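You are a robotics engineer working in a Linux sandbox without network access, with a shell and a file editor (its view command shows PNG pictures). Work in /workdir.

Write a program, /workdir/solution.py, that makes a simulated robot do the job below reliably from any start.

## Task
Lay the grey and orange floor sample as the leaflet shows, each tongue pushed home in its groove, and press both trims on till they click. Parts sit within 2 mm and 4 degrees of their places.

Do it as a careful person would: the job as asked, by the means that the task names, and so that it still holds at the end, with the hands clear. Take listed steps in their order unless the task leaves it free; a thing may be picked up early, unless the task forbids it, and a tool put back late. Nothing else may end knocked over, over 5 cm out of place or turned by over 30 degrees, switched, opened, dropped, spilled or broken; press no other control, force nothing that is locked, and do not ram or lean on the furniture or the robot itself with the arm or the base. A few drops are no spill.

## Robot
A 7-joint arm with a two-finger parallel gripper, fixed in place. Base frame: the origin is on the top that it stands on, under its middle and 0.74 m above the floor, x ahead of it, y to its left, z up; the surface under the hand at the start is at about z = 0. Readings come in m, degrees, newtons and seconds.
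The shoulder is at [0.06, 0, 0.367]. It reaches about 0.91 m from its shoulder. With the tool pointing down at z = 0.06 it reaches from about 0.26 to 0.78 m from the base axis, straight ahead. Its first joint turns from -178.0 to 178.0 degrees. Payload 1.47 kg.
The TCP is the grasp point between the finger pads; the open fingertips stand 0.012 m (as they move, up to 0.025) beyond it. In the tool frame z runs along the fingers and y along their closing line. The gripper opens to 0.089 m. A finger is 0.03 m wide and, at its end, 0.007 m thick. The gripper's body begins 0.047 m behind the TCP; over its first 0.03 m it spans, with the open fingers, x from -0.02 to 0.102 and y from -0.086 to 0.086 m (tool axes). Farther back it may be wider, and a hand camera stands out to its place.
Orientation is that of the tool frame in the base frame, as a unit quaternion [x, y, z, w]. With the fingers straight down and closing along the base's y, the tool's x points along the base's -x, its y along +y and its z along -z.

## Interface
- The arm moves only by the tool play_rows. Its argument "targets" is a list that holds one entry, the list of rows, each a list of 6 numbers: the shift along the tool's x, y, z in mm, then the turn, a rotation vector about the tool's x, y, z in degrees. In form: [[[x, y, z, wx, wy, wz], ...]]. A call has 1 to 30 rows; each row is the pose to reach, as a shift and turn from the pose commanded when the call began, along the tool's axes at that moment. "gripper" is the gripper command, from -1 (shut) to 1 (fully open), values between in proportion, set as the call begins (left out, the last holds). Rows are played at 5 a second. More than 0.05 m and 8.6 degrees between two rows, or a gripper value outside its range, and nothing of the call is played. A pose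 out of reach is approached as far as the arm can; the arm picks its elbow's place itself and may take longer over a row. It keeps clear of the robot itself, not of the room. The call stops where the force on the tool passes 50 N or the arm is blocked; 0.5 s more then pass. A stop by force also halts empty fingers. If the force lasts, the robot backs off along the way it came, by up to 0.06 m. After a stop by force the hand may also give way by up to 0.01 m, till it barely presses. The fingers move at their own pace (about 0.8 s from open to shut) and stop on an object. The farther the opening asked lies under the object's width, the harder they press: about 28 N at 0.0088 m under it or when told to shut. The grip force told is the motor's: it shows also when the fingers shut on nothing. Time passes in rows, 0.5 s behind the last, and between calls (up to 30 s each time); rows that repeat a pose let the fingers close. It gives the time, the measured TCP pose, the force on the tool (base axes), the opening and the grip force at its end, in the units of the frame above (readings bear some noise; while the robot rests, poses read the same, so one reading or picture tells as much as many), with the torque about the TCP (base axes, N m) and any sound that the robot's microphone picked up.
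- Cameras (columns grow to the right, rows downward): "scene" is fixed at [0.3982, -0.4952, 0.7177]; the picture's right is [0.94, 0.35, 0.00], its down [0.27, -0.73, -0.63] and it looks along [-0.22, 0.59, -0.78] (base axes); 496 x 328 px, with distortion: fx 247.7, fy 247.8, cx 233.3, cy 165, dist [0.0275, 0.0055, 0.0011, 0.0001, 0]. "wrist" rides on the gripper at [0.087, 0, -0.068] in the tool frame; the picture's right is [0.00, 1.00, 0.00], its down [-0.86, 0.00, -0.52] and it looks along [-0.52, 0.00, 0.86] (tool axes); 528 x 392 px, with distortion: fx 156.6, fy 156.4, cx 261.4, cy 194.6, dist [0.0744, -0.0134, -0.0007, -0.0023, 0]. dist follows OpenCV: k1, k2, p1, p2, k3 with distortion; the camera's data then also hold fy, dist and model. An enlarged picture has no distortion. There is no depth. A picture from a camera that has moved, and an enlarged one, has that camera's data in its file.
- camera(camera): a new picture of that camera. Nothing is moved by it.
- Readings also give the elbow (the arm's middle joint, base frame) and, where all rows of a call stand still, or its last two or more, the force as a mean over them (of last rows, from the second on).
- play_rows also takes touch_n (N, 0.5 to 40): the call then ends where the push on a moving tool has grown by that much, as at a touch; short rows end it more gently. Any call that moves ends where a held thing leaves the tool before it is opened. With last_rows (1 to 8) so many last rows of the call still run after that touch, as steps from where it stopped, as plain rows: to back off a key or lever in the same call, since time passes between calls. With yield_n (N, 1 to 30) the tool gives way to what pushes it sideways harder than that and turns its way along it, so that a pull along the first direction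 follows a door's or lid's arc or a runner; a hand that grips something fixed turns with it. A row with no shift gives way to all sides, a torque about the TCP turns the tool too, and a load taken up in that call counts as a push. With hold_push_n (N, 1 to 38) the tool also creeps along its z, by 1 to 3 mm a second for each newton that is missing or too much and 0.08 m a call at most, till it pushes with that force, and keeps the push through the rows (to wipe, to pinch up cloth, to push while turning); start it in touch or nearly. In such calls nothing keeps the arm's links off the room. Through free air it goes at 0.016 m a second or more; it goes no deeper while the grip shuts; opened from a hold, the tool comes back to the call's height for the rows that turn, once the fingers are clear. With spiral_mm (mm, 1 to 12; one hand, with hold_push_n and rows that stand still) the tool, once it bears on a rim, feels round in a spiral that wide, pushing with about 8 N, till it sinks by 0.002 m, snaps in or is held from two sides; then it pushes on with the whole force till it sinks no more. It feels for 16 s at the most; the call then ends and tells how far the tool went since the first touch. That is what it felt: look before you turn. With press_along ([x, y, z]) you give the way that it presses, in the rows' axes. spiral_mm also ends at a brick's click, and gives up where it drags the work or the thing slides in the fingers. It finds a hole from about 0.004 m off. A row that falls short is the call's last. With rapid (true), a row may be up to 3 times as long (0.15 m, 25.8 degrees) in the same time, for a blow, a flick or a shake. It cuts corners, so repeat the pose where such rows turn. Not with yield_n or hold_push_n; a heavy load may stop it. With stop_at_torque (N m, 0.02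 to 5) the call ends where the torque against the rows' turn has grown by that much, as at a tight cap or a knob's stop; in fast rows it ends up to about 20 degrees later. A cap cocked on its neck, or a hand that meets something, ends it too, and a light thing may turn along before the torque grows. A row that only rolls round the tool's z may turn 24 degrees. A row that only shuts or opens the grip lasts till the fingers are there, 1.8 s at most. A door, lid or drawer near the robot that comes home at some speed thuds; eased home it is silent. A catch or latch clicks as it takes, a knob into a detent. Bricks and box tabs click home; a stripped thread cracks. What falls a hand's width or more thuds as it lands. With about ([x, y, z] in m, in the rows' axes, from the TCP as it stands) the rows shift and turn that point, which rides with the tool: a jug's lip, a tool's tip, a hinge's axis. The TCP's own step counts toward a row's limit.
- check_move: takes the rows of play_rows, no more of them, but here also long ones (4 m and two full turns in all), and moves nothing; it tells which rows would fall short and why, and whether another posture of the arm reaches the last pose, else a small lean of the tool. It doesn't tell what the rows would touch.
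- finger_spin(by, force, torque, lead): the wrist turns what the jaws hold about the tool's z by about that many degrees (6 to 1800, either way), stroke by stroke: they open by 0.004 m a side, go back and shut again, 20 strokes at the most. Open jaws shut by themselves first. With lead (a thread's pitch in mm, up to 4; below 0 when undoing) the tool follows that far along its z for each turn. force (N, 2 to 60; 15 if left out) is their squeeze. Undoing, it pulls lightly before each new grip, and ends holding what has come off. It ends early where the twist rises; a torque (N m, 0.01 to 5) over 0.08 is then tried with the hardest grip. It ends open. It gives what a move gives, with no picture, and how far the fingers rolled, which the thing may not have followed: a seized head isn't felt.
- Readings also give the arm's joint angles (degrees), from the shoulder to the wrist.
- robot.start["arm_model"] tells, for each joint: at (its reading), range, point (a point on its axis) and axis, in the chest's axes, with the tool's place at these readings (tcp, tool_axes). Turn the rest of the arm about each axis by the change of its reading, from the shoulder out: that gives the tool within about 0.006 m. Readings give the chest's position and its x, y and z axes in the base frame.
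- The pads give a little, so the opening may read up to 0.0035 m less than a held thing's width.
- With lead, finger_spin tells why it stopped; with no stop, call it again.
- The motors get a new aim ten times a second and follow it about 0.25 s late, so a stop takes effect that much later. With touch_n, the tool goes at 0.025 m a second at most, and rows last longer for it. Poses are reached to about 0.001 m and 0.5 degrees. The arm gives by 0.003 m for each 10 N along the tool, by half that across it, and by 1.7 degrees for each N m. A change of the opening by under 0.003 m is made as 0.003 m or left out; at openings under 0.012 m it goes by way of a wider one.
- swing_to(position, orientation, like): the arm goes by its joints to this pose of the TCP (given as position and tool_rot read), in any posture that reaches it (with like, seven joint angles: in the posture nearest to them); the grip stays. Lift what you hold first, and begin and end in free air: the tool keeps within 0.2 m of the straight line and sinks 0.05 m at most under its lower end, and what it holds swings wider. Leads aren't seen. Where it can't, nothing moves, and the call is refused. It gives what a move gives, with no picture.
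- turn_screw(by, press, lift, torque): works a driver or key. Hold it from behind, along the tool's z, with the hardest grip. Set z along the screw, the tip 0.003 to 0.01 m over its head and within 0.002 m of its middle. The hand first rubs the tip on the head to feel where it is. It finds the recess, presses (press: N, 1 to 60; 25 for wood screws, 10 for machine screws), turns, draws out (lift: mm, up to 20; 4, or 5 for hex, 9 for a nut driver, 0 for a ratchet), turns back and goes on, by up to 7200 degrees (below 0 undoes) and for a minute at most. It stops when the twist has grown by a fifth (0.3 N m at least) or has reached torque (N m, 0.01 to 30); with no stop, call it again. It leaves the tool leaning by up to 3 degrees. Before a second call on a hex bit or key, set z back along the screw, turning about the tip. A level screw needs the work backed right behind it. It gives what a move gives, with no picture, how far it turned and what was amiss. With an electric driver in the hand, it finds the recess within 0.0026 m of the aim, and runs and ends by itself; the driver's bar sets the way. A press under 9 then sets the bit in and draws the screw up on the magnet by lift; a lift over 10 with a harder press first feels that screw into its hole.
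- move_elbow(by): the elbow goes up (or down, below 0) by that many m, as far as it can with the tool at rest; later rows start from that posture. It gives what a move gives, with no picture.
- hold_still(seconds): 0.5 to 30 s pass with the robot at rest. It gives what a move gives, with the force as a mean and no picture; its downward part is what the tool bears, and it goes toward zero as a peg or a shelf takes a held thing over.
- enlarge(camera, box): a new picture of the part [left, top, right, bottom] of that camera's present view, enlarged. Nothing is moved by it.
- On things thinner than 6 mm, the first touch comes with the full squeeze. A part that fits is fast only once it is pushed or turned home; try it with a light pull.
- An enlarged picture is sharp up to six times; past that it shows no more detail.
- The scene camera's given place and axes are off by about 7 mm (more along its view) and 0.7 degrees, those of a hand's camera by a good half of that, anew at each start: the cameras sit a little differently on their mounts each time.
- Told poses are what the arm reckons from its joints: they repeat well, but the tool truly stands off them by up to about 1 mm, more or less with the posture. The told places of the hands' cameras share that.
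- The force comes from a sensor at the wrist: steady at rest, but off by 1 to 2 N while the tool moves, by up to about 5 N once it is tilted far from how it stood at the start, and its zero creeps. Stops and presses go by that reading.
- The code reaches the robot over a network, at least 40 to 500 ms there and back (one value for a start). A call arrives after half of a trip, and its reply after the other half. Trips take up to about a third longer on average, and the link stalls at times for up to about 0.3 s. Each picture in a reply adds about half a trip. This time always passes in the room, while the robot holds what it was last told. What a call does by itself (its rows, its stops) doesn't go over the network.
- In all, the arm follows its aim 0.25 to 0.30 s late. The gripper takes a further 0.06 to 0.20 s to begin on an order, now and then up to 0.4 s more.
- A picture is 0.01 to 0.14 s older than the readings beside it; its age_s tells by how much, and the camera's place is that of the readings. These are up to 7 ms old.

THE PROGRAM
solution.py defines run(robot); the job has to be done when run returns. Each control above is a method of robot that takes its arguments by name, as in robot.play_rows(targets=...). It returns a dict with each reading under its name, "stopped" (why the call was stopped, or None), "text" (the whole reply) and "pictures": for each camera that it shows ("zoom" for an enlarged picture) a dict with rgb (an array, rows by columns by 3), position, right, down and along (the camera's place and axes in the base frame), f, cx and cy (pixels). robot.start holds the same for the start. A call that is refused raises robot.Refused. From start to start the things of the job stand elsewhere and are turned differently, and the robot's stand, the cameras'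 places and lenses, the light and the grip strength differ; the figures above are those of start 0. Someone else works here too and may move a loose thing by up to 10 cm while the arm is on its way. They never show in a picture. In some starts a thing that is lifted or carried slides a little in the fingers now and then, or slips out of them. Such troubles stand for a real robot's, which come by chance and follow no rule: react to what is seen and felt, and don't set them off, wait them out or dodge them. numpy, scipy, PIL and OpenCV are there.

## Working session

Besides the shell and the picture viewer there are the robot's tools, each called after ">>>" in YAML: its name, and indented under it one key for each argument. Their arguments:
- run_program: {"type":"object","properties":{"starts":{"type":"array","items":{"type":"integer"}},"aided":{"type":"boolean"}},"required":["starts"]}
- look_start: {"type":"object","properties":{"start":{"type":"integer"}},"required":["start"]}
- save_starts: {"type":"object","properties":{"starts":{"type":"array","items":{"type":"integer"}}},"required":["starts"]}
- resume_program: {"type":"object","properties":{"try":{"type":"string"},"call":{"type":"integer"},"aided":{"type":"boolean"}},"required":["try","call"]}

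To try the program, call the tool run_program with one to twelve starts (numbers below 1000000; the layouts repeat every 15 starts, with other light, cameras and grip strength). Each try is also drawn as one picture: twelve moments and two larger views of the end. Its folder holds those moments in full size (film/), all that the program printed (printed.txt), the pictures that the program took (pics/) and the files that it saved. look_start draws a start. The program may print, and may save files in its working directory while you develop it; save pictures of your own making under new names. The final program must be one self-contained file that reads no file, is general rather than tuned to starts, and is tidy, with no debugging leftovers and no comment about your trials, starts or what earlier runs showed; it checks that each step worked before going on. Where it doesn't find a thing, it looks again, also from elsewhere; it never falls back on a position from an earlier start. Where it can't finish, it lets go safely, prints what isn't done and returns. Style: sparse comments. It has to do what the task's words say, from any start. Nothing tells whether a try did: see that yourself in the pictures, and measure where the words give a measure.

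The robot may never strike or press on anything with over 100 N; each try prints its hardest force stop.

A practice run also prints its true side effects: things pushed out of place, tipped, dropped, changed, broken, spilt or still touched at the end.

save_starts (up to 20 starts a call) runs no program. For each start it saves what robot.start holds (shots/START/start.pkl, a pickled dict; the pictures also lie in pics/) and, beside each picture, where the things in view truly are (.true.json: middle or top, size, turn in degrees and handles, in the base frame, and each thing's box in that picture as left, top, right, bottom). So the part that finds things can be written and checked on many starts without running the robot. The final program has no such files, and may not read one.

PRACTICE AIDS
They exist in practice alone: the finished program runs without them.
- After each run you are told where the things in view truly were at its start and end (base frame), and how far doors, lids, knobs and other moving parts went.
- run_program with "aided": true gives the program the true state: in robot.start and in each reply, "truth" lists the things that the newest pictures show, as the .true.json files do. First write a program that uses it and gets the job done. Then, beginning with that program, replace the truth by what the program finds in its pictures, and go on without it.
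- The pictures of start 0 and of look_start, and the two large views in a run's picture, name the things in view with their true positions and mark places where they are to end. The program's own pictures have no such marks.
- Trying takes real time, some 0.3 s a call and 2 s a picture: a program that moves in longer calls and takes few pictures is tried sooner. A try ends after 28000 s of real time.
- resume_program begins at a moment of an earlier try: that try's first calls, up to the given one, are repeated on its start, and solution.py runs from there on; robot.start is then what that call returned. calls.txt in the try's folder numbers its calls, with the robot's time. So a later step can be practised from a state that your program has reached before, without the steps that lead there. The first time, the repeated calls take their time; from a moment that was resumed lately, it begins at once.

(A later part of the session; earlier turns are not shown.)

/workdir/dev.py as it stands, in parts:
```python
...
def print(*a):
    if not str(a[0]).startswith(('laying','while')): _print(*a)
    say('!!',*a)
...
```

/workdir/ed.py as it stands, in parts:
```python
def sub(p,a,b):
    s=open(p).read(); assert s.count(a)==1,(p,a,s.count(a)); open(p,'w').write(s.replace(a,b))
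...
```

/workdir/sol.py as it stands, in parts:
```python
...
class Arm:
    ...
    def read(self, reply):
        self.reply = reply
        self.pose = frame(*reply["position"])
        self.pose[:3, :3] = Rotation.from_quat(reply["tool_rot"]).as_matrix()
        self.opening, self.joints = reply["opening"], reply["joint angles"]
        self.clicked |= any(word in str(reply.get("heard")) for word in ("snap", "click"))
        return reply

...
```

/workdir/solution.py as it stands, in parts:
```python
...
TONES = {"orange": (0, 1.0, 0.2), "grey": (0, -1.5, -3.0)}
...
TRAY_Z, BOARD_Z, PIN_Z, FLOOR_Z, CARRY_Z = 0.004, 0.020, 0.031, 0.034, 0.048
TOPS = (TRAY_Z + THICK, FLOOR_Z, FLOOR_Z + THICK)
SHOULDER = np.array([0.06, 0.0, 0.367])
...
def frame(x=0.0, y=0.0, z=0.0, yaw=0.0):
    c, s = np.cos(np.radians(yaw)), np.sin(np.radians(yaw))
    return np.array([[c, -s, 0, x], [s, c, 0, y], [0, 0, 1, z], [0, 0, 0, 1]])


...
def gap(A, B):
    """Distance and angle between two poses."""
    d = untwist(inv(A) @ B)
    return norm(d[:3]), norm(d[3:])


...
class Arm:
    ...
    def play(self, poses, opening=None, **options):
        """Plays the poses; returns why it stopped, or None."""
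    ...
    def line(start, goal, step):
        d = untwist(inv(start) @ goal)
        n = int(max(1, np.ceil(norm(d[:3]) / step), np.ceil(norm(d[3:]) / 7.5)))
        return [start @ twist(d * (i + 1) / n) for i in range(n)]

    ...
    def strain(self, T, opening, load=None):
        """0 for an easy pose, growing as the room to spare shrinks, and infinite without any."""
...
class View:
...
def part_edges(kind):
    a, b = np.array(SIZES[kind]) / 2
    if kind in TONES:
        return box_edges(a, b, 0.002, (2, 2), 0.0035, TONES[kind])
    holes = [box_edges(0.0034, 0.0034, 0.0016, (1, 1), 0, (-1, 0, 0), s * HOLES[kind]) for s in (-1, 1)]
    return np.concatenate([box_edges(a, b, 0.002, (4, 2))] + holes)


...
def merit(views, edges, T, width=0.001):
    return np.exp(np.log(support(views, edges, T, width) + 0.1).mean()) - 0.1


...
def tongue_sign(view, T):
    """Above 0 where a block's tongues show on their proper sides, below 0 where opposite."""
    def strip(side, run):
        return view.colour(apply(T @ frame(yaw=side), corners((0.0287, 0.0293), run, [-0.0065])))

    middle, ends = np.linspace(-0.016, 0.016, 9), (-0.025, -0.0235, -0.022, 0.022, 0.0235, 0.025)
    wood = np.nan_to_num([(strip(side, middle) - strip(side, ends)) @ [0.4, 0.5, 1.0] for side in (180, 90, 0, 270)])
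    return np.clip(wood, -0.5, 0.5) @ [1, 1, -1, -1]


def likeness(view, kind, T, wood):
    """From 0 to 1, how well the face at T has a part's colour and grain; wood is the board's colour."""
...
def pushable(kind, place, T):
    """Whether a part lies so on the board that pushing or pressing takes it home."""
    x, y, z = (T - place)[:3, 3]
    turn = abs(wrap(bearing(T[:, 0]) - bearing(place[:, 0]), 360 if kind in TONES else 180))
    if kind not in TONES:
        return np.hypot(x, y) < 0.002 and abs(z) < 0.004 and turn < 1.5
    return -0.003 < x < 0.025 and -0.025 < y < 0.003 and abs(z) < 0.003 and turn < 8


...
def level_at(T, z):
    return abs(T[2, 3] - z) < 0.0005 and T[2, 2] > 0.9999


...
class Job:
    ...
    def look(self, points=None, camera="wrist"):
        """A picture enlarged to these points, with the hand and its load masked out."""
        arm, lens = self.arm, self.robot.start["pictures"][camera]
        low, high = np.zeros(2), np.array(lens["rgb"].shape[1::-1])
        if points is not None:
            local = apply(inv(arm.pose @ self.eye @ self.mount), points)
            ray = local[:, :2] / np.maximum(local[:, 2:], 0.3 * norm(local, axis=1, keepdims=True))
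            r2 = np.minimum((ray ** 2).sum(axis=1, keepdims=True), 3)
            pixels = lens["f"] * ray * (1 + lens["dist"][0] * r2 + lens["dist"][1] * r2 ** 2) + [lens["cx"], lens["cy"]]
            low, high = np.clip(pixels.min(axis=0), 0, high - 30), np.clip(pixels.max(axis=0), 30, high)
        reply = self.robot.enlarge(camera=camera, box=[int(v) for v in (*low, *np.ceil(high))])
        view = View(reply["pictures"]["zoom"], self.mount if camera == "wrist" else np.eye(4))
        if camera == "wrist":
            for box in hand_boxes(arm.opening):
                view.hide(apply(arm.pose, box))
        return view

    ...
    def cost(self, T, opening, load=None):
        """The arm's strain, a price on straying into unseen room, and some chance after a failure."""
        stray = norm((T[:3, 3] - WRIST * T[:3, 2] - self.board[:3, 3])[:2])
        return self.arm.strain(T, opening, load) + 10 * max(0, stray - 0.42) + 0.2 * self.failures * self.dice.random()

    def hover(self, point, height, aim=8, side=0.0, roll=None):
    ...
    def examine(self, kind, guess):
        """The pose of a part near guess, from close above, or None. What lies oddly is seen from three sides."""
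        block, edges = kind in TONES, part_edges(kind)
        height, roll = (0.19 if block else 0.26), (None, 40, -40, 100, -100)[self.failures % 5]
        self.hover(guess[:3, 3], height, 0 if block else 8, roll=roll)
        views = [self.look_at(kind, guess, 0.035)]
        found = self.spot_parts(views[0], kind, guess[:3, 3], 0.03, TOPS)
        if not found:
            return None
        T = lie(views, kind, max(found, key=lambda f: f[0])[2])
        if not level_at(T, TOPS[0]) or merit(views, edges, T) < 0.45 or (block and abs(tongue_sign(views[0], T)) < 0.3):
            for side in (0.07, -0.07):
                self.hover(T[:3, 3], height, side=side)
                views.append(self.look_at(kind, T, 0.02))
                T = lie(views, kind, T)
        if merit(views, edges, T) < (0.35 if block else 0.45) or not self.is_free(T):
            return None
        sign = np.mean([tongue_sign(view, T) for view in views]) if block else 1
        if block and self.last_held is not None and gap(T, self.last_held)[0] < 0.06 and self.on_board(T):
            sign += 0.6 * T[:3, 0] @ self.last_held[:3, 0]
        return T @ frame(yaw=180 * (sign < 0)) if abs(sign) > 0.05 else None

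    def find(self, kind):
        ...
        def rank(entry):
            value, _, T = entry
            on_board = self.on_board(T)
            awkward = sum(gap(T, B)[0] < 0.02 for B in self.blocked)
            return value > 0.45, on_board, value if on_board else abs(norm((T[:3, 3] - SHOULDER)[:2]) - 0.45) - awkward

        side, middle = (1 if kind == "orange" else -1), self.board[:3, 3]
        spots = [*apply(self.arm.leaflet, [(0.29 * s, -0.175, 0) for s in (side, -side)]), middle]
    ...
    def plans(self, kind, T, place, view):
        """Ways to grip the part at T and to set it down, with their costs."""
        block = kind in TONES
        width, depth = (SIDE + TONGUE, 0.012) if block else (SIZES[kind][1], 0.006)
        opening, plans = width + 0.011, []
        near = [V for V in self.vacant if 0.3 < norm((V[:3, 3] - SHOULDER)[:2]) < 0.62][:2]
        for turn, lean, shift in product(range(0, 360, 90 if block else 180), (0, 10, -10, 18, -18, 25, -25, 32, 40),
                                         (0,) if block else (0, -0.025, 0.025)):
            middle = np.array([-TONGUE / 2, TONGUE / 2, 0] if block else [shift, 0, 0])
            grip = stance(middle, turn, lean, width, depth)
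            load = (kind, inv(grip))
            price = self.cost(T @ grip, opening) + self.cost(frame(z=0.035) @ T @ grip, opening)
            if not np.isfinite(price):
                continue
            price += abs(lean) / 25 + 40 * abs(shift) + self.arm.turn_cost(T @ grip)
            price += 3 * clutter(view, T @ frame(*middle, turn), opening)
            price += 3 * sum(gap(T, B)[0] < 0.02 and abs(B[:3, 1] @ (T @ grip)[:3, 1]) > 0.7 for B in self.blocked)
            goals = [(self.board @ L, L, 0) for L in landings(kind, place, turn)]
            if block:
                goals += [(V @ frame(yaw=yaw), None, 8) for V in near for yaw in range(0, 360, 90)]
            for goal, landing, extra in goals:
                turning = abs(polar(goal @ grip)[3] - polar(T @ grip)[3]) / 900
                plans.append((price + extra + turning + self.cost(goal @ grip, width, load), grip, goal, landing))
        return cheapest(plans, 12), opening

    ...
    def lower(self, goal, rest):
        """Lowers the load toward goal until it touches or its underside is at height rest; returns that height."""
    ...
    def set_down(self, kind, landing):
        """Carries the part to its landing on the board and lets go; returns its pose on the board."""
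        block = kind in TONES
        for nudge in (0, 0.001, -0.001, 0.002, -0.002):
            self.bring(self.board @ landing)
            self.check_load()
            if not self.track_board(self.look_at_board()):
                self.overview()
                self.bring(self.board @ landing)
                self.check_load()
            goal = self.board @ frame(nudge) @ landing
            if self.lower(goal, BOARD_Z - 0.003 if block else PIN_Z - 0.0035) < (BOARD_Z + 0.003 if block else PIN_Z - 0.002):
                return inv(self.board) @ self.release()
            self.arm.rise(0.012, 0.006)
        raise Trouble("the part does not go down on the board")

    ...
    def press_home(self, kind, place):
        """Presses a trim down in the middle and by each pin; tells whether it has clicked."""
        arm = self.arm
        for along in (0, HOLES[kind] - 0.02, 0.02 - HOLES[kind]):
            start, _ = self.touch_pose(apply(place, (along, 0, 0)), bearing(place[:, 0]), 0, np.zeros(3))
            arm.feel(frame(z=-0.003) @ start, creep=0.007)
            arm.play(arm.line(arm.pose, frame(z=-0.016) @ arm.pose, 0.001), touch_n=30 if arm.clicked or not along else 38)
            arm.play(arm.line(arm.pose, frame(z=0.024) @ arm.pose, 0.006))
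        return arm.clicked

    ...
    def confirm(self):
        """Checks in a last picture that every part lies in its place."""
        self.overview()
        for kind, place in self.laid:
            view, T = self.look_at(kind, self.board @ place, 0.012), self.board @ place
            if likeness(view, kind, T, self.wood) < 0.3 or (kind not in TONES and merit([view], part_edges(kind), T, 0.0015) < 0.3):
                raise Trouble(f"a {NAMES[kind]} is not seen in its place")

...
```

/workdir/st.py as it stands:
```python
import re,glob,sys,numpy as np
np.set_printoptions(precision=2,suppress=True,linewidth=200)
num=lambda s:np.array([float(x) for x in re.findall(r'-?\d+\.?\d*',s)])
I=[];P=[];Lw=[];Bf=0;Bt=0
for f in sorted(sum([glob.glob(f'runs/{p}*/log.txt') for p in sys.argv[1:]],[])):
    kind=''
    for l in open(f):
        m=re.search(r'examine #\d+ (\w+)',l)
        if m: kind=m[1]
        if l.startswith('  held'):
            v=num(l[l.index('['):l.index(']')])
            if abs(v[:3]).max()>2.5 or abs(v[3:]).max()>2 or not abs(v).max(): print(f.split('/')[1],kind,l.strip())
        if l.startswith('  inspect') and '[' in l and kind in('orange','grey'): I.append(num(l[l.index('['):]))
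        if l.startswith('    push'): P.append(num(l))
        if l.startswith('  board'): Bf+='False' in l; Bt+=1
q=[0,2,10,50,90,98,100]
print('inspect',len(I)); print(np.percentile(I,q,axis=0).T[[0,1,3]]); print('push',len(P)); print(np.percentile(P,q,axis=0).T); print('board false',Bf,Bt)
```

```bash
cd /workdir && cat t32.py; python t32.py 025_start58 87 88 89 90 91 94 97 100 102; cat sh.py; cat dev.py
```

```text
from t10 import *
L=list(logs(sys.argv[1]))[0][1]
for i in map(int,sys.argv[2:]):
    l=L[i]; B=l['board']; place=S.steps()[len(l['laid'])][1]
    print(i,l['tag'],[ (np.round((np.linalg.inv(B)@Q-place)[:3,3]*1000,1),t) for k,Q,t in tparts(l['truth']) if np.linalg.norm((np.linalg.inv(B)@Q-place)[:2,3])<.03])
87 check_load [(array([ 1. , -0.6, 26.6]), 0)]
88 set_down.board [(array([ 1. , -0.6, 26.6]), 0)]
89 overview.board [(array([ 1. , -0.6,  3.3]), 8)]
90 inspect [(array([ 1.2, -0.5,  3.6]), 8)]
91 scan [(array([ 1.2, -0.5,  3.6]), 8)]
94 examine [(array([ 1.2, -0.5,  3.6]), 8)]
97 scan [(array([ 0.2, -0.5,  1.6]), 0)]
100 examine [(array([ 0.2, -0.5,  1.6]), 0)]
102 inspect [(array([-0.1, -0.7,  1.6]), 0)]
from t10 import *
# show log pictures: sh.py run i j k
L=list(logs(sys.argv[1]))[0][1]
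ims=[]
for i in map(int,sys.argv[2:]):
    l=L[i]; im=l['pic']['rgb'].copy(); v=mk(l,l['mount'])
    cv2.putText(im,'%d %s'%(i,l['tag']),(5,20),0,.6,(0,255,255),2); ims.append(im)
save(ims,'v/a.png',3 if len(ims)!=4 else 2)


# ======== development wrapper
import pickle, inspect as _i, time as _t
np.set_printoptions(precision=2,suppress=True,linewidth=200)
LOG=[]; TXT=[]; DROP=0; DROPS=6; DSEED=0
def say(*a): TXT.append(' '.join(str(x) for x in a))
_print=print
def print(*a):
    if not str(a[0]).startswith(('laying','while')): _print(*a)
    say('!!',*a)
def mm(A,B): return untwist(inv(A)@B)*[1000,1000,1000,1,1,1]
def run(robot, _run=run):
    J={}
    en=robot.enlarge
    oi=Job.__init__
    def init(s,r): oi(s,r); J['j']=s
    Job.__init__=init
    ol=Job.look
    def look(s,points=None,camera='wrist'):
        pics={}
        class R:
            start=robot.start
            def enlarge(_,**k): r=en(**k); pics['r']=r; return r
        s.robot=R()
        try: v=ol(s,points,camera)
        finally: s.robot=robot
        tag=[f.function for f in _i.stack()[1:5] if not f.function.startswith(('look','<','w_'))][0]
        if _i.stack()[1].function=='look_at_board': tag+='.board'
        LOG.append(dict(tag=tag,pic=pics['r']['pictures']['zoom'],tool=s.arm.pose,opening=s.arm.opening,cam=camera,pts=points,mount=s.mount,board=s.board,load=s.arm.load,laid=list(s.laid),truth=pics['r'].get('truth'),wood=s.wood,leaflet=s.arm.leaflet))
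        return v
    Job.look=look
    def hook(cls,name,fn):
        o=getattr(cls,name)
        def w_(s,*a,**k):
            pre=dict(board=getattr(s,'board',None),load=getattr(getattr(s,'arm',s),'load',None))
            r=o(s,*a,**k); fn(s,a,r,pre); return r
        setattr(cls,name,w_)
    n=lambda:'#%d'%(len(LOG)-1)
    hook(Job,'survey',lambda s,a,r,p:say('survey',n(),s.board[:2,3]*1000,round(bearing(s.board[:,0]),1),'leaflet',apply(s.arm.leaflet,(0,.0965,0))[:2]*1000,round(bearing(s.arm.leaflet[:,0]),1)))
    hook(Job,'calibrate',lambda s,a,r,p:say('calib',n(),mm(np.eye(4),s.mount),s.board[:2,3]*1000,round(bearing(s.board[:,0]),2)))
    hook(Job,'track_board',lambda s,a,r,p:say('  board',n(),r,mm(p['board'],s.board)[[0,1,2,5]],round(seen_merit(a[0],board_edges(6,s.laid),s.board),2)))
    hook(Job,'scan',lambda s,a,r,p:say('  scan',n(),[(k[0]+'%.2f'%v) for v,k,T in s.stock]))
    hook(Job,'examine',lambda s,a,r,p:say(len(s.laid),'examine',n(),a[0],None if r is None else (r[:3,3]*1000,round(bearing(r[:,0])),float(round(np.degrees(np.arccos(min(1,r[2,2]))),1)))))
    hook(Job,'pick',lambda s,a,r,p:say('  pick',n(),polar(s.arm.pose),'op',round(s.arm.opening*1000,1),'shift',mm(a[1],s.source)[[0,1,2,5]],np.round(s.arm.reply['joint angles']),'' if r[1] is not None else 'STAGING'))
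    hook(Job,'check_load',lambda s,a,r,p:say('  held',n(),mm(inv(p['load'][1]),inv(s.arm.load[1])),'op',round(s.arm.opening*1000,1)))
    hook(Job,'lower',lambda s,a,r,p:say('  lower',round(r*1000,1),bool(s.arm.reply['stopped']),np.array(s.arm.reply['wrist_force']),polar(s.arm.pose)[[1,3,5]]))
    hook(Job,'inspect',lambda s,a,r,p:say('  inspect',n(),None if r is None else mm(a[1],r)[[0,1,2,5]]))
    def felt(s,a,r,p):
        c=[f.function for f in _i.stack()[2:6] if f.function not in('press','w_')][0]
        if r and ('was asked' not in s.reply['stopped'] or c not in('push_home','lower') or c=='push_home' and gap(s.pose,a[0])[0]>.004): say('    feel',c,round(gap(s.pose,a[0])[0]*1000,1),'z',round(s.pose[2,3]*1000,1),np.array(s.reply['wrist_force']),s.reply['stopped'][:90] if 'was asked' not in s.reply['stopped'] else '')
    hook(Arm,'feel',felt)
    hook(Arm,'press',lambda s,a,r,p:len(a)>1 and say('    push',round(r*1000,1),round(norm(s.reply['wrist_force'][:2]),1)))
    hook(Arm,'unwind',lambda s,a,r,p:say('    unwind',np.round(s.joints)))
    def played(s,a,r,p):
        if s.reply.get('heard') or _i.stack()[2].function=='press_home' and r: say('    heard',s.reply.get('heard'),'z',round(s.pose[2,3]*1000,1),np.array(s.reply['wrist_force']))
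    hook(Arm,'play',played)
    def rd(s,a,r,p):
        st=str(r.get('stopped') or '')
        if norm(r['wrist_force'])>15 or st and 'was asked' not in st: say('    STOP',st[:110],np.array(r['wrist_force']),'z',round(s.pose[2,3]*1000),[f.function for f in _i.stack()[2:10] if not f.function.startswith(('w_','<'))][:5])
    hook(Arm,'read',rd)
    cm=robot.check_move
    def check(**k):
        r=cm(**k)
        if r.get('would fall short'): say('    nofollow',[f.function for f in _i.stack()[2:9] if not f.function.startswith(('w_','travel','can'))][0],r['text'].split('(',1)[1].split(':')[1][:45])
        return r
    robot.check_move=check
    if DROP:
        op=Arm.play; rg=np.random.default_rng(int(abs(robot.start['pictures']['wrist']['f'])*1e3)+DSEED); left=[DROPS]
        def w_(s,poses,opening=None,**k):
            if s.load and len(poses)>5 and not k and left[0] and 'bring' in [f.function for f in _i.stack()[1:7]] and rg.random()<DROP:
                left[0]-=1; i=int(rg.integers(1,len(poses)-1))
                r=op(s,poses[:i])
                if r: return r
                s.read(robot.play_rows(targets=s.rows(poses[i:i+2]),gripper=float((s.opening+.012)/.0889*2-1)))
                s.read(robot.hold_still(seconds=.5)); op(s,[frame(z=.02)@s.pose]); op(s,[s.pose],0)
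                say('   DROP',s.load[0],np.round((inv(J['j'].board)@s.pose@s.load[1])[:3,3]*1000)); return 'injected drop'
            return op(s,poses,opening,**k)
        Arm.play=w_
    t=_t.process_time()
    try: _run(robot)
    finally:
        _print('cpu',round(_t.process_time()-t)); pickle.dump(LOG,open('log.pkl','wb')); open('log.txt','w').write('\n'.join(TXT)+'\n')
```

```bash
cd /workdir && awk 'length>118{print FILENAME": "FNR": "length}' src/*.py; cat build.sh; cat ed.py; python - <<'E'
import ast,re,collections
src=open('sol.py').read()
t=ast.parse(src)
names=collections.Counter(re.findall(r'[A-Za-z_]\w*',src))
for n in ast.walk(t):
    if isinstance(n,(ast.FunctionDef,ast.ClassDef)) and names[n.name]<2: print('unused def',n.name)
    if isinstance(n,ast.FunctionDef):
        st={x.id for x in ast.walk(n) if isinstance(x,ast.Name) and isinstance(x.ctx,ast.Store)}|{a.arg for a in n.args.args}
        ld={x.id for x in ast.walk(n) if isinstance(x,ast.Name) and isinstance(x.ctx,ast.Load)}
        u=st-ld-{'_','self'}
        if u: print(n.name,u)
for n in t.body:
    if isinstance(n,ast.Assign):
        for x in ast.walk(n.targets[0]):
            if isinstance(x,ast.Name) and names[x.id]<2: print('unused const',x.id)
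E
cat sm.sh
```

```text
src/p2_view.py: 356: 120
src/p3_job.py: 60: 120
src/p3_job.py: 83: 119
src/p3_job.py: 227: 120
src/p3_job.py: 245: 119
src/p3_job.py: 389: 126
src/p3_job.py: 435: 123
src/p3_job.py: 482: 132
#!/bin/bash
cd /workdir; cat src/p*.py > sol.py; cat sol.py $1 > solution.py; python -c "import solution"
def sub(p,a,b):
    s=open(p).read(); assert s.count(a)==1,(p,a,s.count(a)); open(p,'w').write(s.replace(a,b))
def between(p,a,b,new):
    s=open(p).read(); i=s.index(a); j=s.index(b,i) if b else len(s); open(p,'w').write(s[:i]+new+s[j:])
H,A,V,J='src/p0_head.py','src/p1_arm.py','src/p2_view.py','src/p3_job.py'
#!/bin/bash
grep "!!\|STOP\|DROP" runs/$1_*/log.txt | grep -v "is laid and\|no longer where\|!!.*held thing\|injected" | sed 's/; the commanded pose is now the measured one//; s/log.txt//' | cut -c10-170 ; python st.py $1;  for d in runs/$1_*; do echo -n "${d#*_start}: $(grep -c "feel push" $d/log.txt) $(grep -c inspect $d/log.txt) $(grep -c "examine.*None" $d/log.txt) $(grep -c nofollow $d/log.txt) $(grep -c unwind $d/log.txt) $(grep -c "board.*False" $d/log.txt) | "; done; echo; echo "(false pushes, inspects, None, nofollow, unwind, board false)"
```

```bash
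cd /workdir && python - <<'E'
from ed import *
sub(V,"return np.hypot(x, y) < 0.002 and abs(z) < 0.004 and turn < 1.5","return np.hypot(x, y) < 0.0035 and abs(z) < 0.004 and turn < 1.5")
sub(J,"""            pixels = lens["f"] * ray * (1 + lens["dist"][0] * r2 + lens["dist"][1] * r2 ** 2) + [lens["cx"], lens["cy"]]
""","""            bulge = 1 + lens["dist"][0] * r2 + lens["dist"][1] * r2 ** 2
            pixels = lens["f"] * ray * bulge + [lens["cx"], lens["cy"]]
""")
sub(J,"""        if not level_at(T, TOPS[0]) or merit(views, edges, T) < 0.45 or (block and abs(tongue_sign(views[0], T)) < 0.3):
""","""        unclear = merit(views, edges, T) < 0.45 or (block and abs(tongue_sign(views[0], T)) < 0.3)
        if unclear or not level_at(T, TOPS[0]):
""")
sub(J,"""            value, _, T = entry
            on_board = self.on_board(T)
            awkward = sum(gap(T, B)[0] < 0.02 for B in self.blocked)
            return value > 0.45, on_board, value if on_board else abs(norm((T[:3, 3] - SHOULDER)[:2]) - 0.45) - awkward
""","""            value, _, T = entry
            if self.on_board(T):
                return value > 0.45, True, value
            awkward = sum(gap(T, B)[0] < 0.02 for B in self.blocked)
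            return value > 0.45, False, abs(norm((T[:3, 3] - SHOULDER)[:2]) - 0.45) - awkward
""")
sub(J,'''        block = kind in TONES
        for nudge in (0, 0.001, -0.001, 0.002, -0.002):''','''        rest, enough = (BOARD_Z - 0.003, BOARD_Z + 0.003) if kind in TONES else (PIN_Z - 0.0035, PIN_Z - 0.002)
        for nudge in (0, 0.001, -0.001, 0.002, -0.002):''')
sub(J,"""            goal = self.board @ frame(nudge) @ landing
            if self.lower(goal, BOARD_Z - 0.003 if block else PIN_Z - 0.0035) < (BOARD_Z + 0.003 if block else PIN_Z - 0.002):
""","""            if self.lower(self.board @ frame(nudge) @ landing, rest) < enough:
""")
sub(J,"""            arm.play(arm.line(arm.pose, frame(z=-0.016) @ arm.pose, 0.001), touch_n=30 if arm.clicked or not along else 38)
""","""            force = 38 if along and not arm.clicked else 30
            arm.play(arm.line(arm.pose, frame(z=-0.016) @ arm.pose, 0.001), touch_n=force)
""")
sub(J,"""            if likeness(view, kind, T, self.wood) < 0.3 or (kind not in TONES and merit([view], part_edges(kind), T, 0.0015) < 0.3):
""","""            outlined = kind in TONES or merit([view], part_edges(kind), T, 0.0015) > 0.3
            if not outlined or likeness(view, kind, T, self.wood) < 0.3:
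""")
sub(J,"""        return self.arm.strain(T, opening, load) + 10 * max(0, stray - 0.42) + 0.2 * self.failures * self.dice.random()
""","""        chance = 0.2 * self.failures * self.dice.random()
        return self.arm.strain(T, opening, load) + 10 * max(0, stray - 0.42) + chance
""")
sub(V,"""    wood = np.nan_to_num([(strip(side, middle) - strip(side, ends)) @ [0.4, 0.5, 1.0] for side in (180, 90, 0, 270)])
    return np.clip(wood, -0.5, 0.5) @ [1, 1, -1, -1]
""","""    wood = [(strip(side, middle) - strip(side, ends)) @ [0.4, 0.5, 1.0] for side in (180, 90, 0, 270)]
    return np.clip(np.nan_to_num(wood), -0.5, 0.5) @ [1, 1, -1, -1]
""")
E
awk 'length>118{print FILENAME": "FNR": "length}' src/*.py; sed -i 's/DROP=0; DROPS=6; DSEED=0/DROP=0.4; DROPS=6; DSEED=1/' dev.py; ./build.sh dev.py; grep -n "DROP=" solution.py
```

```text
src/p2_view.py: 356: 120
1286:LOG=[]; TXT=[]; DROP=0.4; DROPS=6; DSEED=1
```

>>> run_program:
  starts: [8,12,14,60,61,62,63,64,65,66,67,69]
  aided: true

```text
start 8: the program ran to its end; ended at 1194 s after 807 calls; force stops 0; side effects: none; picture: runs/026_start8/film.png
truly, at the start (base frame, m): sample board middle [0.339, -0.245, 0.017], turned 168.0 degrees; orange floor block middle [0.102, -0.189, 0.011], turned 180.0 degrees; orange floor block middle [0.002, -0.185, 0.011], turned -90.0 degrees; grey floor block middle [0.689, -0.18, 0.011], turned 178.0 degrees; grey floor block middle [0.589, -0.177, 0.011], turned 178.0 degrees; orange floor block middle [0.098, -0.282, 0.011], turned 90.0 degrees; orange floor block middle [0.01, -0.349, 0.011], turned 167.0 degrees; grey floor block middle [0.662, -0.261, 0.011], turned -169.0 degrees; grey floor block middle [0.586, -0.27, 0.011], turned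 178.0 degrees; orange floor block middle [0.098, -0.375, 0.011], turned 90.0 degrees; long edge trim middle [0.632, -0.34, 0.011], turned 178.0 degrees; short edge trim middle [0.63, -0.392, 0.011], turned -92.0 degrees; floor sample leaflet middle [0.34, -0.55, 0.133], turned 180.0 degrees; block tray middle [0.05, -0.28, 0.006], turned 180.0 degrees; trim tray middle [0.634, -0.27, 0.006], turned 178.0 degrees
truly, at the end (base frame, m): sample board middle [0.339, -0.245, 0.017], turned 168.0 degrees; orange floor block middle [0.394, -0.33, 0.027], turned 168.0 degrees; orange floor block middle [0.341, -0.318, 0.027], turned 168.0 degrees; grey floor block middle [0.405, -0.277, 0.027], turned 168.0 degrees; grey floor block middle [0.364, -0.212, 0.027], turned 168.0 degrees; orange floor block middle [0.352, -0.265, 0.027], turned 168.0 degrees; orange floor block middle [0.299, -0.254, 0.027], turned 168.0 degrees; grey floor block middle [0.288, -0.307, 0.027], turned 168.0 degrees; grey floor block middle [0.417, -0.224, 0.027], turned 168.0 degrees; orange floor block middle [0.311, -0.201, 0.027], turned 168.0 degrees; long edge trim middle [0.371, -0.171, 0.027], turned 168.0 degrees; short edge trim middle [0.257, -0.255, 0.027], turned 168.0 degrees; floor sample leaflet middle [0.34, -0.55, 0.133], turned 180.0 degrees; block tray middle [0.05, -0.28, 0.006], turned 180.0 degrees; trim tray middle [0.634, -0.27, 0.006], turned 178.0 degrees
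The floor sample is laid and both trims have clicked on.
cpu 92

start 12: the program ran to its end; ended at 1322 s after 865 calls; force stops 0; side effects: none; picture: runs/026_start12/film.png
truly, at the start (base frame, m): sample board middle [0.324, 0.279, 0.017], turned -94.0 degrees; orange floor block middle [0.239, 0.052, 0.011], turned -90.0 degrees; orange floor block middle [0.282, -0.065, 0.011], turned 5.0 degrees; grey floor block middle [0.239, 0.632, 0.011], turned -90.0 degrees; grey floor block middle [0.239, 0.532, 0.011], turned -90.0 degrees; orange floor block middle [0.332, 0.048, 0.011], turned 180.0 degrees; orange floor block middle [0.371, -0.042, 0.011], turned -25.0 degrees; grey floor block middle [0.328, 0.632, 0.011], turned 0.0 degrees; grey floor block middle [0.332, 0.532, 0.011], turned -90.0 degrees; orange floor block middle [0.425, 0.048, 0.011], turned 180.0 degrees; long edge trim middle [0.4, 0.58, 0.011], turned -90.0 degrees; short edge trim middle [0.452, 0.58, 0.011], turned 0.0 degrees; trim tray middle [0.33, 0.58, 0.006], turned -90.0 degrees; floor sample leaflet middle [0.6, 0.29, 0.133], turned -90.0 degrees
truly, at the end (base frame, m): sample board middle [0.324, 0.279, 0.017], turned -94.0 degrees; orange floor block middle [0.4, 0.346, 0.027], turned -94.0 degrees; orange floor block middle [0.396, 0.292, 0.027], turned -94.0 degrees; grey floor block middle [0.346, 0.349, 0.027], turned -94.0 degrees; grey floor block middle [0.292, 0.353, 0.027], turned -94.0 degrees; orange floor block middle [0.343, 0.295, 0.027], turned -94.0 degrees; orange floor block middle [0.339, 0.241, 0.027], turned -94.0 degrees; grey floor block middle [0.393, 0.237, 0.027], turned -94.0 degrees; grey floor block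 middle [0.289, 0.299, 0.027], turned -94.0 degrees; orange floor block middle [0.285, 0.245, 0.027], turned -94.0 degrees; long edge trim middle [0.247, 0.299, 0.027], turned -94.0 degrees; short edge trim middle [0.346, 0.199, 0.027], turned -94.0 degrees; floor sample leaflet middle [0.6, 0.29, 0.133], turned -90.0 degrees; block tray middle [0.33, 0.0, 0.006], turned -90.0 degrees; trim tray middle [0.33, 0.58, 0.006], turned -90.0 degrees
The floor sample is laid and both trims have clicked on.
cpu 98

start 14: the program ran to its end; ended at 1720 s after 1119 calls; force stops 0; side effects: none; picture: runs/026_start14/film.png
truly, at the start (base frame, m): sample board middle [0.327, -0.251, 0.017], turned 88.0 degrees; orange floor block middle [0.102, -0.239, 0.011], turned 180.0 degrees; orange floor block middle [0.002, -0.235, 0.011], turned -90.0 degrees; grey floor block middle [0.687, -0.226, 0.011], turned 179.0 degrees; grey floor block middle [0.587, -0.225, 0.011], turned 179.0 degrees; orange floor block middle [0.098, -0.332, 0.011], turned 90.0 degrees; orange floor block middle [0.01, -0.445, 0.011], turned 60.0 degrees; grey floor block middle [0.7, -0.304, 0.011], turned 12.0 degrees; grey floor block middle [0.585, -0.318, 0.011], turned 179.0 degrees; orange floor block middle [0.098, -0.425, 0.011], turned 90.0 degrees; long edge trim middle [0.633, -0.387, 0.011], turned 179.0 degrees; short edge trim middle [0.632, -0.439, 0.011], turned -91.0 degrees; trim tray middle [0.634, -0.317, 0.006], turned 179.0 degrees
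truly, at the end (base frame, m): sample board middle [0.327, -0.251, 0.017], turned 88.0 degrees; orange floor block middle [0.254, -0.32, 0.027], turned 88.0 degrees; orange floor block middle [0.256, -0.266, 0.027], turned 88.0 degrees; grey floor block middle [0.308, -0.321, 0.027], turned 88.0 degrees; grey floor block middle [0.364, -0.269, 0.027], turned 88.0 degrees; orange floor block middle [0.31, -0.268, 0.027], turned 88.0 degrees; orange floor block middle [0.369, -0.212, 0.027], turned -92.0 degrees; grey floor block middle [0.257, -0.211, 0.027], turned 88.0 degrees; grey floor block middle [0.362, -0.323, 0.027], turned 88.0 degrees; orange floor block middle [0.311, -0.214, 0.027], turned 88.0 degrees; long edge trim middle [0.633, -0.387, 0.011], turned 179.0 degrees; short edge trim middle [0.302, -0.15, 0.032], turned 97.0 degrees
Stopped: laying the short trim failed 9 times. Not done: short trim, long trim.
cpu 358

start 60: the program ran to its end; ended at 1479 s after 898 calls; force stops 0; side effects: none; picture: runs/026_start60/film.png
truly, at the start (base frame, m): sample board middle [0.398, 0.088, 0.017], turned 48.0 degrees; orange floor block middle [0.241, -0.097, 0.011], turned -135.0 degrees; orange floor block middle [0.168, -0.165, 0.011], turned -45.0 degrees; grey floor block middle [0.651, 0.314, 0.011], turned -135.0 degrees; grey floor block middle [0.58, 0.243, 0.011], turned -135.0 degrees; orange floor block middle [0.304, -0.165, 0.011], turned 135.0 degrees; orange floor block middle [0.299, -0.33, 0.011], turned 23.0 degrees; grey floor block middle [0.714, 0.25, 0.011], turned -45.0 degrees; grey floor block middle [0.646, 0.177, 0.011], turned -135.0 degrees; orange floor block middle [0.37, -0.231, 0.011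], turned 135.0 degrees; long edge trim middle [0.728, 0.163, 0.011], turned -135.0 degrees; short edge trim middle [0.765, 0.126, 0.011], turned -45.0 degrees; trim tray middle [0.679, 0.212, 0.006], turned -135.0 degrees; floor sample leaflet middle [0.669, -0.183, 0.133], turned -135.0 degrees
truly, at the end (base frame, m): sample board middle [0.398, 0.088, 0.017], turned 48.0 degrees; orange floor block middle [0.334, 0.123, 0.027], turned 48.0 degrees; orange floor block middle [0.298, 0.083, 0.027], turned 48.0 degrees; grey floor block middle [0.338, 0.047, 0.027], turned 48.0 degrees; grey floor block middle [0.414, 0.051, 0.027], turned 48.0 degrees; orange floor block middle [0.374, 0.087, 0.027], turned 48.0 degrees; orange floor block middle [0.45, 0.091, 0.027], turned 48.0 degrees; grey floor block middle [0.37, 0.163, 0.027], turned 48.0 degrees; grey floor block middle [0.378, 0.011, 0.027], turned 48.0 degrees; orange floor block middle [0.41, 0.127, 0.027], turned 48.0 degrees; long edge trim middle [0.729, 0.164, 0.011], turned -135.0 degrees; short edge trim middle [0.517, 0.172, 0.007], turned -137.0 degrees; trim tray middle [0.68, 0.213, 0.006], turned -135.0 degrees
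Stopped: laying the short trim failed 9 times. Not done: short trim, long trim.
cpu 157

start 61: the program ran to its end; ended at 1190 s after 864 calls; force stops 0; side effects: none; picture: runs/026_start61/film.png
truly, at the start (base frame, m): sample board middle [0.276, 0.337, 0.017], turned -80.0 degrees; orange floor block middle [0.189, 0.102, 0.011], turned -90.0 degrees; orange floor block middle [0.185, 0.002, 0.011], turned 0.0 degrees; grey floor block middle [0.189, 0.682, 0.011], turned -90.0 degrees; grey floor block middle [0.189, 0.582, 0.011], turned -90.0 degrees; orange floor block middle [0.282, 0.098, 0.011], turned 180.0 degrees; orange floor block middle [0.35, 0.004, 0.011], turned -149.0 degrees; grey floor block middle [0.286, 0.708, 0.011], turned -32.0 degrees; grey floor block middle [0.282, 0.582, 0.011], turned -90.0 degrees; orange floor block middle [0.375, 0.098, 0.011], turned 180.0 degrees; long edge trim middle [0.35, 0.63, 0.011], turned -90.0 degrees; short edge trim middle [0.402, 0.63, 0.011], turned 0.0 degrees; trim tray middle [0.28, 0.63, 0.006], turned -90.0 degrees
truly, at the end (base frame, m): sample board middle [0.276, 0.337, 0.017], turned -80.0 degrees; orange floor block middle [0.343, 0.366, 0.027], turned -80.0 degrees; orange floor block middle [0.334, 0.419, 0.027], turned -80.0 degrees; grey floor block middle [0.281, 0.41, 0.027], turned -80.0 degrees; grey floor block middle [0.236, 0.348, 0.027], turned -80.0 degrees; orange floor block middle [0.29, 0.357, 0.027], turned -81.0 degrees; orange floor block middle [0.299, 0.304, 0.027], turned -80.0 degrees; grey floor block middle [0.352, 0.312, 0.027], turned -80.0 degrees; grey floor block middle [0.227, 0.401, 0.027], turned -80.0 degrees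; orange floor block middle [0.245, 0.295, 0.027], turned -80.0 degrees; long edge trim middle [0.196, 0.339, 0.027], turned -80.0 degrees; short edge trim middle [0.315, 0.264, 0.027], turned -80.0 degrees; floor sample leaflet middle [0.555, 0.356, 0.133], turned -91.0 degrees; block tray middle [0.28, 0.05, 0.006], turned -90.0 degrees; trim tray middle [0.28, 0.63, 0.006], turned -90.0 degrees
The floor sample is laid and both trims have clicked on.
cpu 115

start 62: the program ran to its end; ended at 1120 s after 828 calls; force stops 0; side effects: none; picture: runs/026_start62/film.png
truly, at the start (base frame, m): sample board middle [0.508, 0.01, 0.017], turned -133.0 degrees; orange floor block middle [0.276, -0.061, 0.011], turned -135.0 degrees; orange floor block middle [0.242, -0.188, 0.011], turned 94.0 degrees; grey floor block middle [0.686, 0.349, 0.011], turned -135.0 degrees; grey floor block middle [0.615, 0.278, 0.011], turned -135.0 degrees; orange floor block middle [0.339, -0.13, 0.011], turned 135.0 degrees; orange floor block middle [0.294, -0.264, 0.011], turned -28.0 degrees; grey floor block middle [0.774, 0.307, 0.011], turned -67.0 degrees; grey floor block middle [0.681, 0.212, 0.011], turned -135.0 degrees; orange floor block middle [0.405, -0.195, 0.011], turned 135.0 degrees; long edge trim middle [0.764, 0.198, 0.011], turned -135.0 degrees; short edge trim middle [0.8, 0.162, 0.011], turned -45.0 degrees; block tray middle [0.304, -0.163, 0.006], turned -135.0 degrees; teal t-shirt middle [0.41, -0.465, 0.035], its own corners (two of the hem, then the upper outer ends) [[0.385, -0.525, 0.001], [0.388, -0.455, 0.001], [0.493, -0.398, 0.001], [0.455, -0.475, 0.001]], the middle of its top edge [0.437, -0.469, 0.077], 17%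 lying open; floor sample leaflet middle [0.688, -0.156, 0.133], turned -135.0 degrees
truly, at the end (base frame, m): sample board middle [0.508, 0.01, 0.017], turned -133.0 degrees; orange floor block middle [0.609, 0.014, 0.027], turned -133.0 degrees; orange floor block middle [0.572, -0.026, 0.027], turned -133.0 degrees; grey floor block middle [0.569, 0.051, 0.027], turned -133.0 degrees; grey floor block middle [0.493, 0.048, 0.027], turned -133.0 degrees; orange floor block middle [0.532, 0.011, 0.027], turned -133.0 degrees; orange floor block middle [0.495, -0.028, 0.027], turned -133.0 degrees; grey floor block middle [0.535, -0.065, 0.027], turned -133.0 degrees; grey floor block middle [0.53, 0.088, 0.027], turned -133.0 degrees; orange floor block middle [0.456, 0.009, 0.027], turned -133.0 degrees; long edge trim middle [0.461, 0.075, 0.027], turned -133.0 degrees; short edge trim middle [0.474, -0.065, 0.027], turned -133.0 degrees; floor sample leaflet middle [0.688, -0.156, 0.133], turned -135.0 degrees; block tray middle [0.304, -0.163, 0.006], turned -135.0 degrees; trim tray middle [0.714, 0.248, 0.006], turned -135.0 degrees
The floor sample is laid and both trims have clicked on.
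cpu 90

start 63: the program ran to its end; ended at 1172 s after 868 calls; force stops 0; side effects: none; picture: runs/026_start63/film.png
truly, at the start (base frame, m): sample board middle [0.549, 0.031, 0.017], turned 40.0 degrees; orange floor block middle [0.714, 0.203, 0.011], turned 45.0 degrees; orange floor block middle [0.787, 0.271, 0.011], turned 135.0 degrees; grey floor block middle [0.313, -0.225, 0.011], turned 46.0 degrees; grey floor block middle [0.383, -0.153, 0.011], turned 46.0 degrees; orange floor block middle [0.651, 0.271, 0.011], turned -45.0 degrees; orange floor block middle [0.648, 0.397, 0.011], turned 175.0 degrees; grey floor block middle [0.249, -0.163, 0.011], turned 136.0 degrees; grey floor block middle [0.317, -0.089, 0.011], turned 46.0 degrees; orange floor block middle [0.585, 0.337, 0.011], turned -45.0 degrees; long edge trim middle [0.234, -0.076, 0.011], turned 46.0 degrees; short edge trim middle [0.197, -0.039, 0.011], turned 136.0 degrees; floor sample leaflet middle [0.29, 0.29, 0.133], turned 45.0 degrees; trim tray middle [0.284, -0.124, 0.006], turned 46.0 degrees
truly, at the end (base frame, m): sample board middle [0.549, 0.03, 0.017], turned 40.0 degrees; orange floor block middle [0.601, 0.026, 0.027], turned 40.0 degrees; orange floor block middle [0.449, 0.04, 0.027], turned 40.0 degrees; grey floor block middle [0.518, -0.044, 0.027], turned 40.0 degrees; grey floor block middle [0.559, -0.009, 0.027], turned 40.0 degrees; orange floor block middle [0.525, 0.033, 0.027], turned 40.0 degrees; orange floor block middle [0.49, 0.074, 0.027], turned 40.0 degrees; grey floor block middle [0.532, 0.109, 0.027], turned 40.0 degrees; grey floor block middle [0.483, -0.002, 0.027], turned 40.0 degrees; orange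 floor block middle [0.566, 0.067, 0.027], turned 40.0 degrees; long edge trim middle [0.587, -0.04, 0.027], turned 40.0 degrees; short edge trim middle [0.592, 0.101, 0.027], turned 40.0 degrees; trim tray middle [0.284, -0.124, 0.006], turned 46.0 degrees; floor sample leaflet middle [0.29, 0.29, 0.133], turned 45.0 degrees; block tray middle [0.686, 0.304, 0.006], turned 45.0 degrees
setting the grey block down where it is: injected drop
The floor sample is laid and both trims have clicked on.
cpu 105

start 64: the program ran to its end; ended at 1083 s after 836 calls; force stops 0; side effects: none; picture: runs/026_start64/film.png
truly, at the start (base frame, m): sample board middle [0.388, -0.278, 0.017], turned -105.0 degrees; orange floor block middle [0.152, -0.239, 0.011], turned 180.0 degrees; orange floor block middle [0.02, -0.436, 0.011], turned 171.0 degrees; grey floor block middle [0.735, -0.23, 0.011], turned 180.0 degrees; grey floor block middle [0.635, -0.23, 0.011], turned 180.0 degrees; orange floor block middle [0.148, -0.332, 0.011], turned 90.0 degrees; orange floor block middle [0.052, -0.332, 0.011], turned 180.0 degrees; grey floor block middle [0.718, -0.311, 0.011], turned 175.0 degrees; grey floor block middle [0.634, -0.323, 0.011], turned 180.0 degrees; orange floor block middle [0.148, -0.425, 0.011], turned 90.0 degrees; long edge trim middle [0.682, -0.391, 0.011], turned 180.0 degrees; short edge trim middle [0.682, -0.443, 0.011], turned -90.0 degrees; trim tray middle [0.683, -0.321, 0.006], turned 180.0 degrees
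truly, at the end (base frame, m): sample board middle [0.388, -0.278, 0.017], turned -105.0 degrees; orange floor block middle [0.475, -0.228, 0.027], turned -105.0 degrees; orange floor block middle [0.342, -0.304, 0.027], turned -105.0 degrees; grey floor block middle [0.423, -0.214, 0.027], turned -105.0 degrees; grey floor block middle [0.356, -0.252, 0.027], turned -105.0 degrees; orange floor block middle [0.408, -0.266, 0.027], turned -105.0 degrees; orange floor block middle [0.461, -0.28, 0.027], turned -105.0 degrees; grey floor block middle [0.447, -0.332, 0.027], turned -105.0 degrees; grey floor block middle [0.37, -0.199, 0.027], turned -105.0 degrees; orange floor block middle [0.394, -0.318, 0.027], turned -105.0 degrees; long edge trim middle [0.315, -0.243, 0.027], turned 75.0 degrees; short edge trim middle [0.393, -0.361, 0.027], turned -105.0 degrees; floor sample leaflet middle [0.367, -0.603, 0.133], turned -180.0 degrees; trim tray middle [0.682, -0.321, 0.006], turned 180.0 degrees; block tray middle [0.1, -0.33, 0.006], turned 180.0 degrees
The floor sample is laid and both trims have clicked on.
cpu 92

start 65: the program ran to its end; ended at 1139 s after 856 calls; force stops 0; side effects: none; picture: runs/026_start65/film.png
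truly, at the start (base frame, m): sample board middle [0.387, -0.3, 0.017], turned 179.0 degrees; orange floor block middle [0.152, -0.189, 0.011], turned 180.0 degrees; orange floor block middle [0.042, -0.253, 0.011], turned 7.0 degrees; grey floor block middle [0.732, -0.189, 0.011], turned 180.0 degrees; grey floor block middle [0.632, -0.189, 0.011], turned 180.0 degrees; orange floor block middle [0.148, -0.282, 0.011], turned 90.0 degrees; orange floor block middle [0.027, -0.338, 0.011], turned 115.0 degrees; grey floor block middle [0.749, -0.281, 0.011], turned -144.0 degrees; grey floor block middle [0.632, -0.282, 0.011], turned 180.0 degrees; orange floor block middle [0.148, -0.375, 0.011], turned 90.0 degrees; long edge trim middle [0.68, -0.35, 0.011], turned 180.0 degrees; short edge trim middle [0.68, -0.402, 0.011], turned -90.0 degrees; floor sample leaflet middle [0.374, -0.55, 0.133], turned 180.0 degrees; block tray middle [0.1, -0.28, 0.006], turned 180.0 degrees; trim tray middle [0.68, -0.28, 0.006], turned 180.0 degrees
truly, at the end (base frame, m): sample board middle [0.387, -0.3, 0.017], turned 179.0 degrees; orange floor block middle [0.457, -0.372, 0.027], turned 179.0 degrees; orange floor block middle [0.403, -0.372, 0.027], turned 179.0 degrees; grey floor block middle [0.458, -0.318, 0.027], turned 179.0 degrees; grey floor block middle [0.404, -0.264, 0.027], turned 179.0 degrees; orange floor block middle [0.349, -0.317, 0.027], turned 180.0 degrees; orange floor block middle [0.404, -0.318, 0.027], turned 179.0 degrees; grey floor block middle [0.349, -0.371, 0.027], turned 180.0 degrees; grey floor block middle [0.458, -0.264, 0.027], turned 179.0 degrees; orange floor block middle [0.35, -0.263, 0.027], turned 180.0 degrees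; long edge trim middle [0.403, -0.222, 0.027], turned 179.0 degrees; short edge trim middle [0.308, -0.327, 0.027], turned 179.0 degrees; floor sample leaflet middle [0.374, -0.55, 0.133], turned 180.0 degrees; block tray middle [0.1, -0.28, 0.006], turned 180.0 degrees; trim tray middle [0.68, -0.28, 0.006], turned -180.0 degrees
The floor sample is laid and both trims have clicked on.
cpu 96

start 66: the program ran to its end; ended at 262 s after 174 calls; force stops 0; side effects: none; picture: runs/026_start66/film.png
truly, at the start (base frame, m): sample board middle [0.371, -0.345, 0.017], turned -175.0 degrees; orange floor block middle [0.152, -0.239, 0.011], turned 180.0 degrees; orange floor block middle [0.052, -0.235, 0.011], turned -90.0 degrees; grey floor block middle [0.732, -0.239, 0.011], turned 180.0 degrees; grey floor block middle [0.632, -0.239, 0.011], turned 180.0 degrees; orange floor block middle [0.148, -0.332, 0.011], turned 90.0 degrees; orange floor block middle [0.067, -0.364, 0.011], turned 102.0 degrees; grey floor block middle [0.714, -0.322, 0.011], turned -54.0 degrees; grey floor block middle [0.632, -0.332, 0.011], turned 180.0 degrees; orange floor block middle [0.148, -0.425, 0.011], turned 90.0 degrees; long edge trim middle [0.68, -0.4, 0.011], turned -180.0 degrees; short edge trim middle [0.68, -0.452, 0.011], turned -90.0 degrees; block tray middle [0.1, -0.33, 0.006], turned 180.0 degrees; teal t-shirt middle [-0.039, -0.619, 0.035], its own corners (two of the hem, then the upper outer ends) [[-0.099, -0.643, 0.001], [-0.048, -0.596, 0.001], [0.067, -0.63, 0.001], [-0.014, -0.658, 0.001]], the middle of its top edge [-0.023, -0.64, 0.077], 17% lying open; floor sample leaflet middle [0.39, -0.6, 0.133], turned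 -180.0 degrees
truly, at the end (base frame, m): sample board middle [0.371, -0.345, 0.017], turned -175.0 degrees; orange floor block middle [0.152, -0.239, 0.011], turned 180.0 degrees; orange floor block middle [0.052, -0.235, 0.011], turned -90.0 degrees; grey floor block middle [0.732, -0.239, 0.011], turned 180.0 degrees; grey floor block middle [0.632, -0.239, 0.011], turned 180.0 degrees; orange floor block middle [0.148, -0.332, 0.011], turned 90.0 degrees; orange floor block middle [0.067, -0.364, 0.011], turned 102.0 degrees; grey floor block middle [0.714, -0.322, 0.011], turned -54.0 degrees; grey floor block middle [0.632, -0.332, 0.011], turned 180.0 degrees; orange floor block middle [0.148, -0.425, 0.011], turned 90.0 degrees; long edge trim middle [0.68, -0.4, 0.011], turned -180.0 degrees; short edge trim middle [0.68, -0.452, 0.011], turned -90.0 degrees; block tray middle [0.1, -0.33, 0.006], turned 180.0 degrees; teal t-shirt middle [-0.039, -0.619, 0.035], its own corners (two of the hem, then the upper outer ends) [[-0.099, -0.643, 0.001], [-0.048, -0.596, 0.001], [0.067, -0.63, 0.001], [-0.014, -0.658, 0.001]], the middle of its top edge [-0.023, -0.64, 0.077], 17% lying open
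measuring the board: the pictures of the board disagree
Stopped: laying the orange block failed 9 times. Not done: orange block, orange block, grey block, grey block, orange block, orange block, grey block, grey block, orange block, short trim, long trim.
cpu 29

start 67: the program ran to its end; ended at 1241 s after 840 calls; force stops 0; side effects: none; picture: runs/026_start67/film.png
truly, at the start (base frame, m): sample board middle [0.382, -0.248, 0.017], turned 4.0 degrees; orange floor block middle [0.152, -0.189, 0.011], turned 180.0 degrees; orange floor block middle [0.052, -0.185, 0.011], turned -90.0 degrees; grey floor block middle [0.732, -0.189, 0.011], turned 180.0 degrees; grey floor block middle [0.632, -0.189, 0.011], turned 180.0 degrees; orange floor block middle [0.148, -0.282, 0.011], turned 90.0 degrees; orange floor block middle [0.016, -0.35, 0.011], turned 130.0 degrees; grey floor block middle [0.732, -0.278, 0.011], turned -90.0 degrees; grey floor block middle [0.632, -0.282, 0.011], turned 180.0 degrees; orange floor block middle [0.148, -0.375, 0.011], turned 90.0 degrees; long edge trim middle [0.68, -0.35, 0.011], turned 180.0 degrees; short edge trim middle [0.68, -0.402, 0.011], turned -90.0 degrees; trim tray middle [0.68, -0.28, 0.006], turned 180.0 degrees
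truly, at the end (base frame, m): sample board middle [0.382, -0.248, 0.017], turned 4.0 degrees; orange floor block middle [0.361, -0.178, 0.027], turned 4.0 degrees; orange floor block middle [0.307, -0.182, 0.027], turned 4.0 degrees; grey floor block middle [0.31, -0.236, 0.027], turned 4.0 degrees; grey floor block middle [0.314, -0.29, 0.027], turned 4.0 degrees; orange floor block middle [0.364, -0.232, 0.027], turned 4.0 degrees; orange floor block middle [0.418, -0.229, 0.027], turned 4.0 degrees; grey floor block middle [0.415, -0.175, 0.027], turned 4.0 degrees; grey floor block middle [0.367, -0.286, 0.027], turned 4.0 degrees; orange floor block middle [0.421, -0.283, 0.027], turned 4.0 degrees; long edge trim middle [0.372, -0.328, 0.027], turned -176.0 degrees; short edge trim middle [0.459, -0.216, 0.027], turned -176.0 degrees; floor sample leaflet middle [0.367, -0.555, 0.133], turned -180.0 degrees; block tray middle [0.1, -0.28, 0.006], turned 180.0 degrees; trim tray middle [0.68, -0.28, 0.006], turned 180.0 degrees
The floor sample is laid and both trims have clicked on.
cpu 85

start 69: the program ran to its end; ended at 2404 s after 1605 calls; force stops 0; side effects: none; picture: runs/026_start69/film.png
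truly, at the start (base frame, m): sample board middle [0.391, -0.338, 0.017], turned -82.0 degrees; orange floor block middle [0.152, -0.239, 0.011], turned 180.0 degrees; orange floor block middle [0.052, -0.235, 0.011], turned -90.0 degrees; grey floor block middle [0.732, -0.239, 0.011], turned 180.0 degrees; grey floor block middle [0.632, -0.239, 0.011], turned 180.0 degrees; orange floor block middle [0.148, -0.332, 0.011], turned 90.0 degrees; orange floor block middle [0.016, -0.343, 0.011], turned -20.0 degrees; grey floor block middle [0.773, -0.318, 0.011], turned 0.0 degrees; grey floor block middle [0.632, -0.332, 0.011], turned 180.0 degrees; orange floor block middle [0.148, -0.425, 0.011], turned 90.0 degrees; long edge trim middle [0.68, -0.4, 0.011], turned 180.0 degrees; short edge trim middle [0.68, -0.452, 0.011], turned -90.0 degrees; floor sample leaflet middle [0.39, -0.6, 0.133], turned 180.0 degrees; block tray middle [0.1, -0.33, 0.006], turned 180.0 degrees
truly, at the end (base frame, m): sample board middle [0.393, -0.341, 0.017], turned -82.0 degrees; orange floor block middle [0.461, -0.314, 0.027], turned -82.0 degrees; orange floor block middle [0.454, -0.26, 0.027], turned -82.0 degrees; grey floor block middle [0.4, -0.268, 0.027], turned -82.0 degrees; grey floor block middle [0.354, -0.329, 0.027], turned -82.0 degrees; orange floor block middle [0.408, -0.321, 0.027], turned -82.0 degrees; orange floor block middle [0.415, -0.375, 0.027], turned -82.0 degrees; grey floor block middle [0.469, -0.368, 0.027], turned -82.0 degrees; grey floor block middle [0.347, -0.275, 0.027], turned -82.0 degrees; orange floor block middle [0.362, -0.382, 0.027], turned -82.0 degrees; long edge trim middle [0.68, -0.4, 0.011], turned 180.0 degrees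; short edge trim middle [0.431, -0.415, 0.027], turned 98.0 degrees; floor sample leaflet middle [0.39, -0.6, 0.133], turned 180.0 degrees
Stopped: laying the short trim failed 9 times. Not done: short trim, long trim.
cpu 163
```

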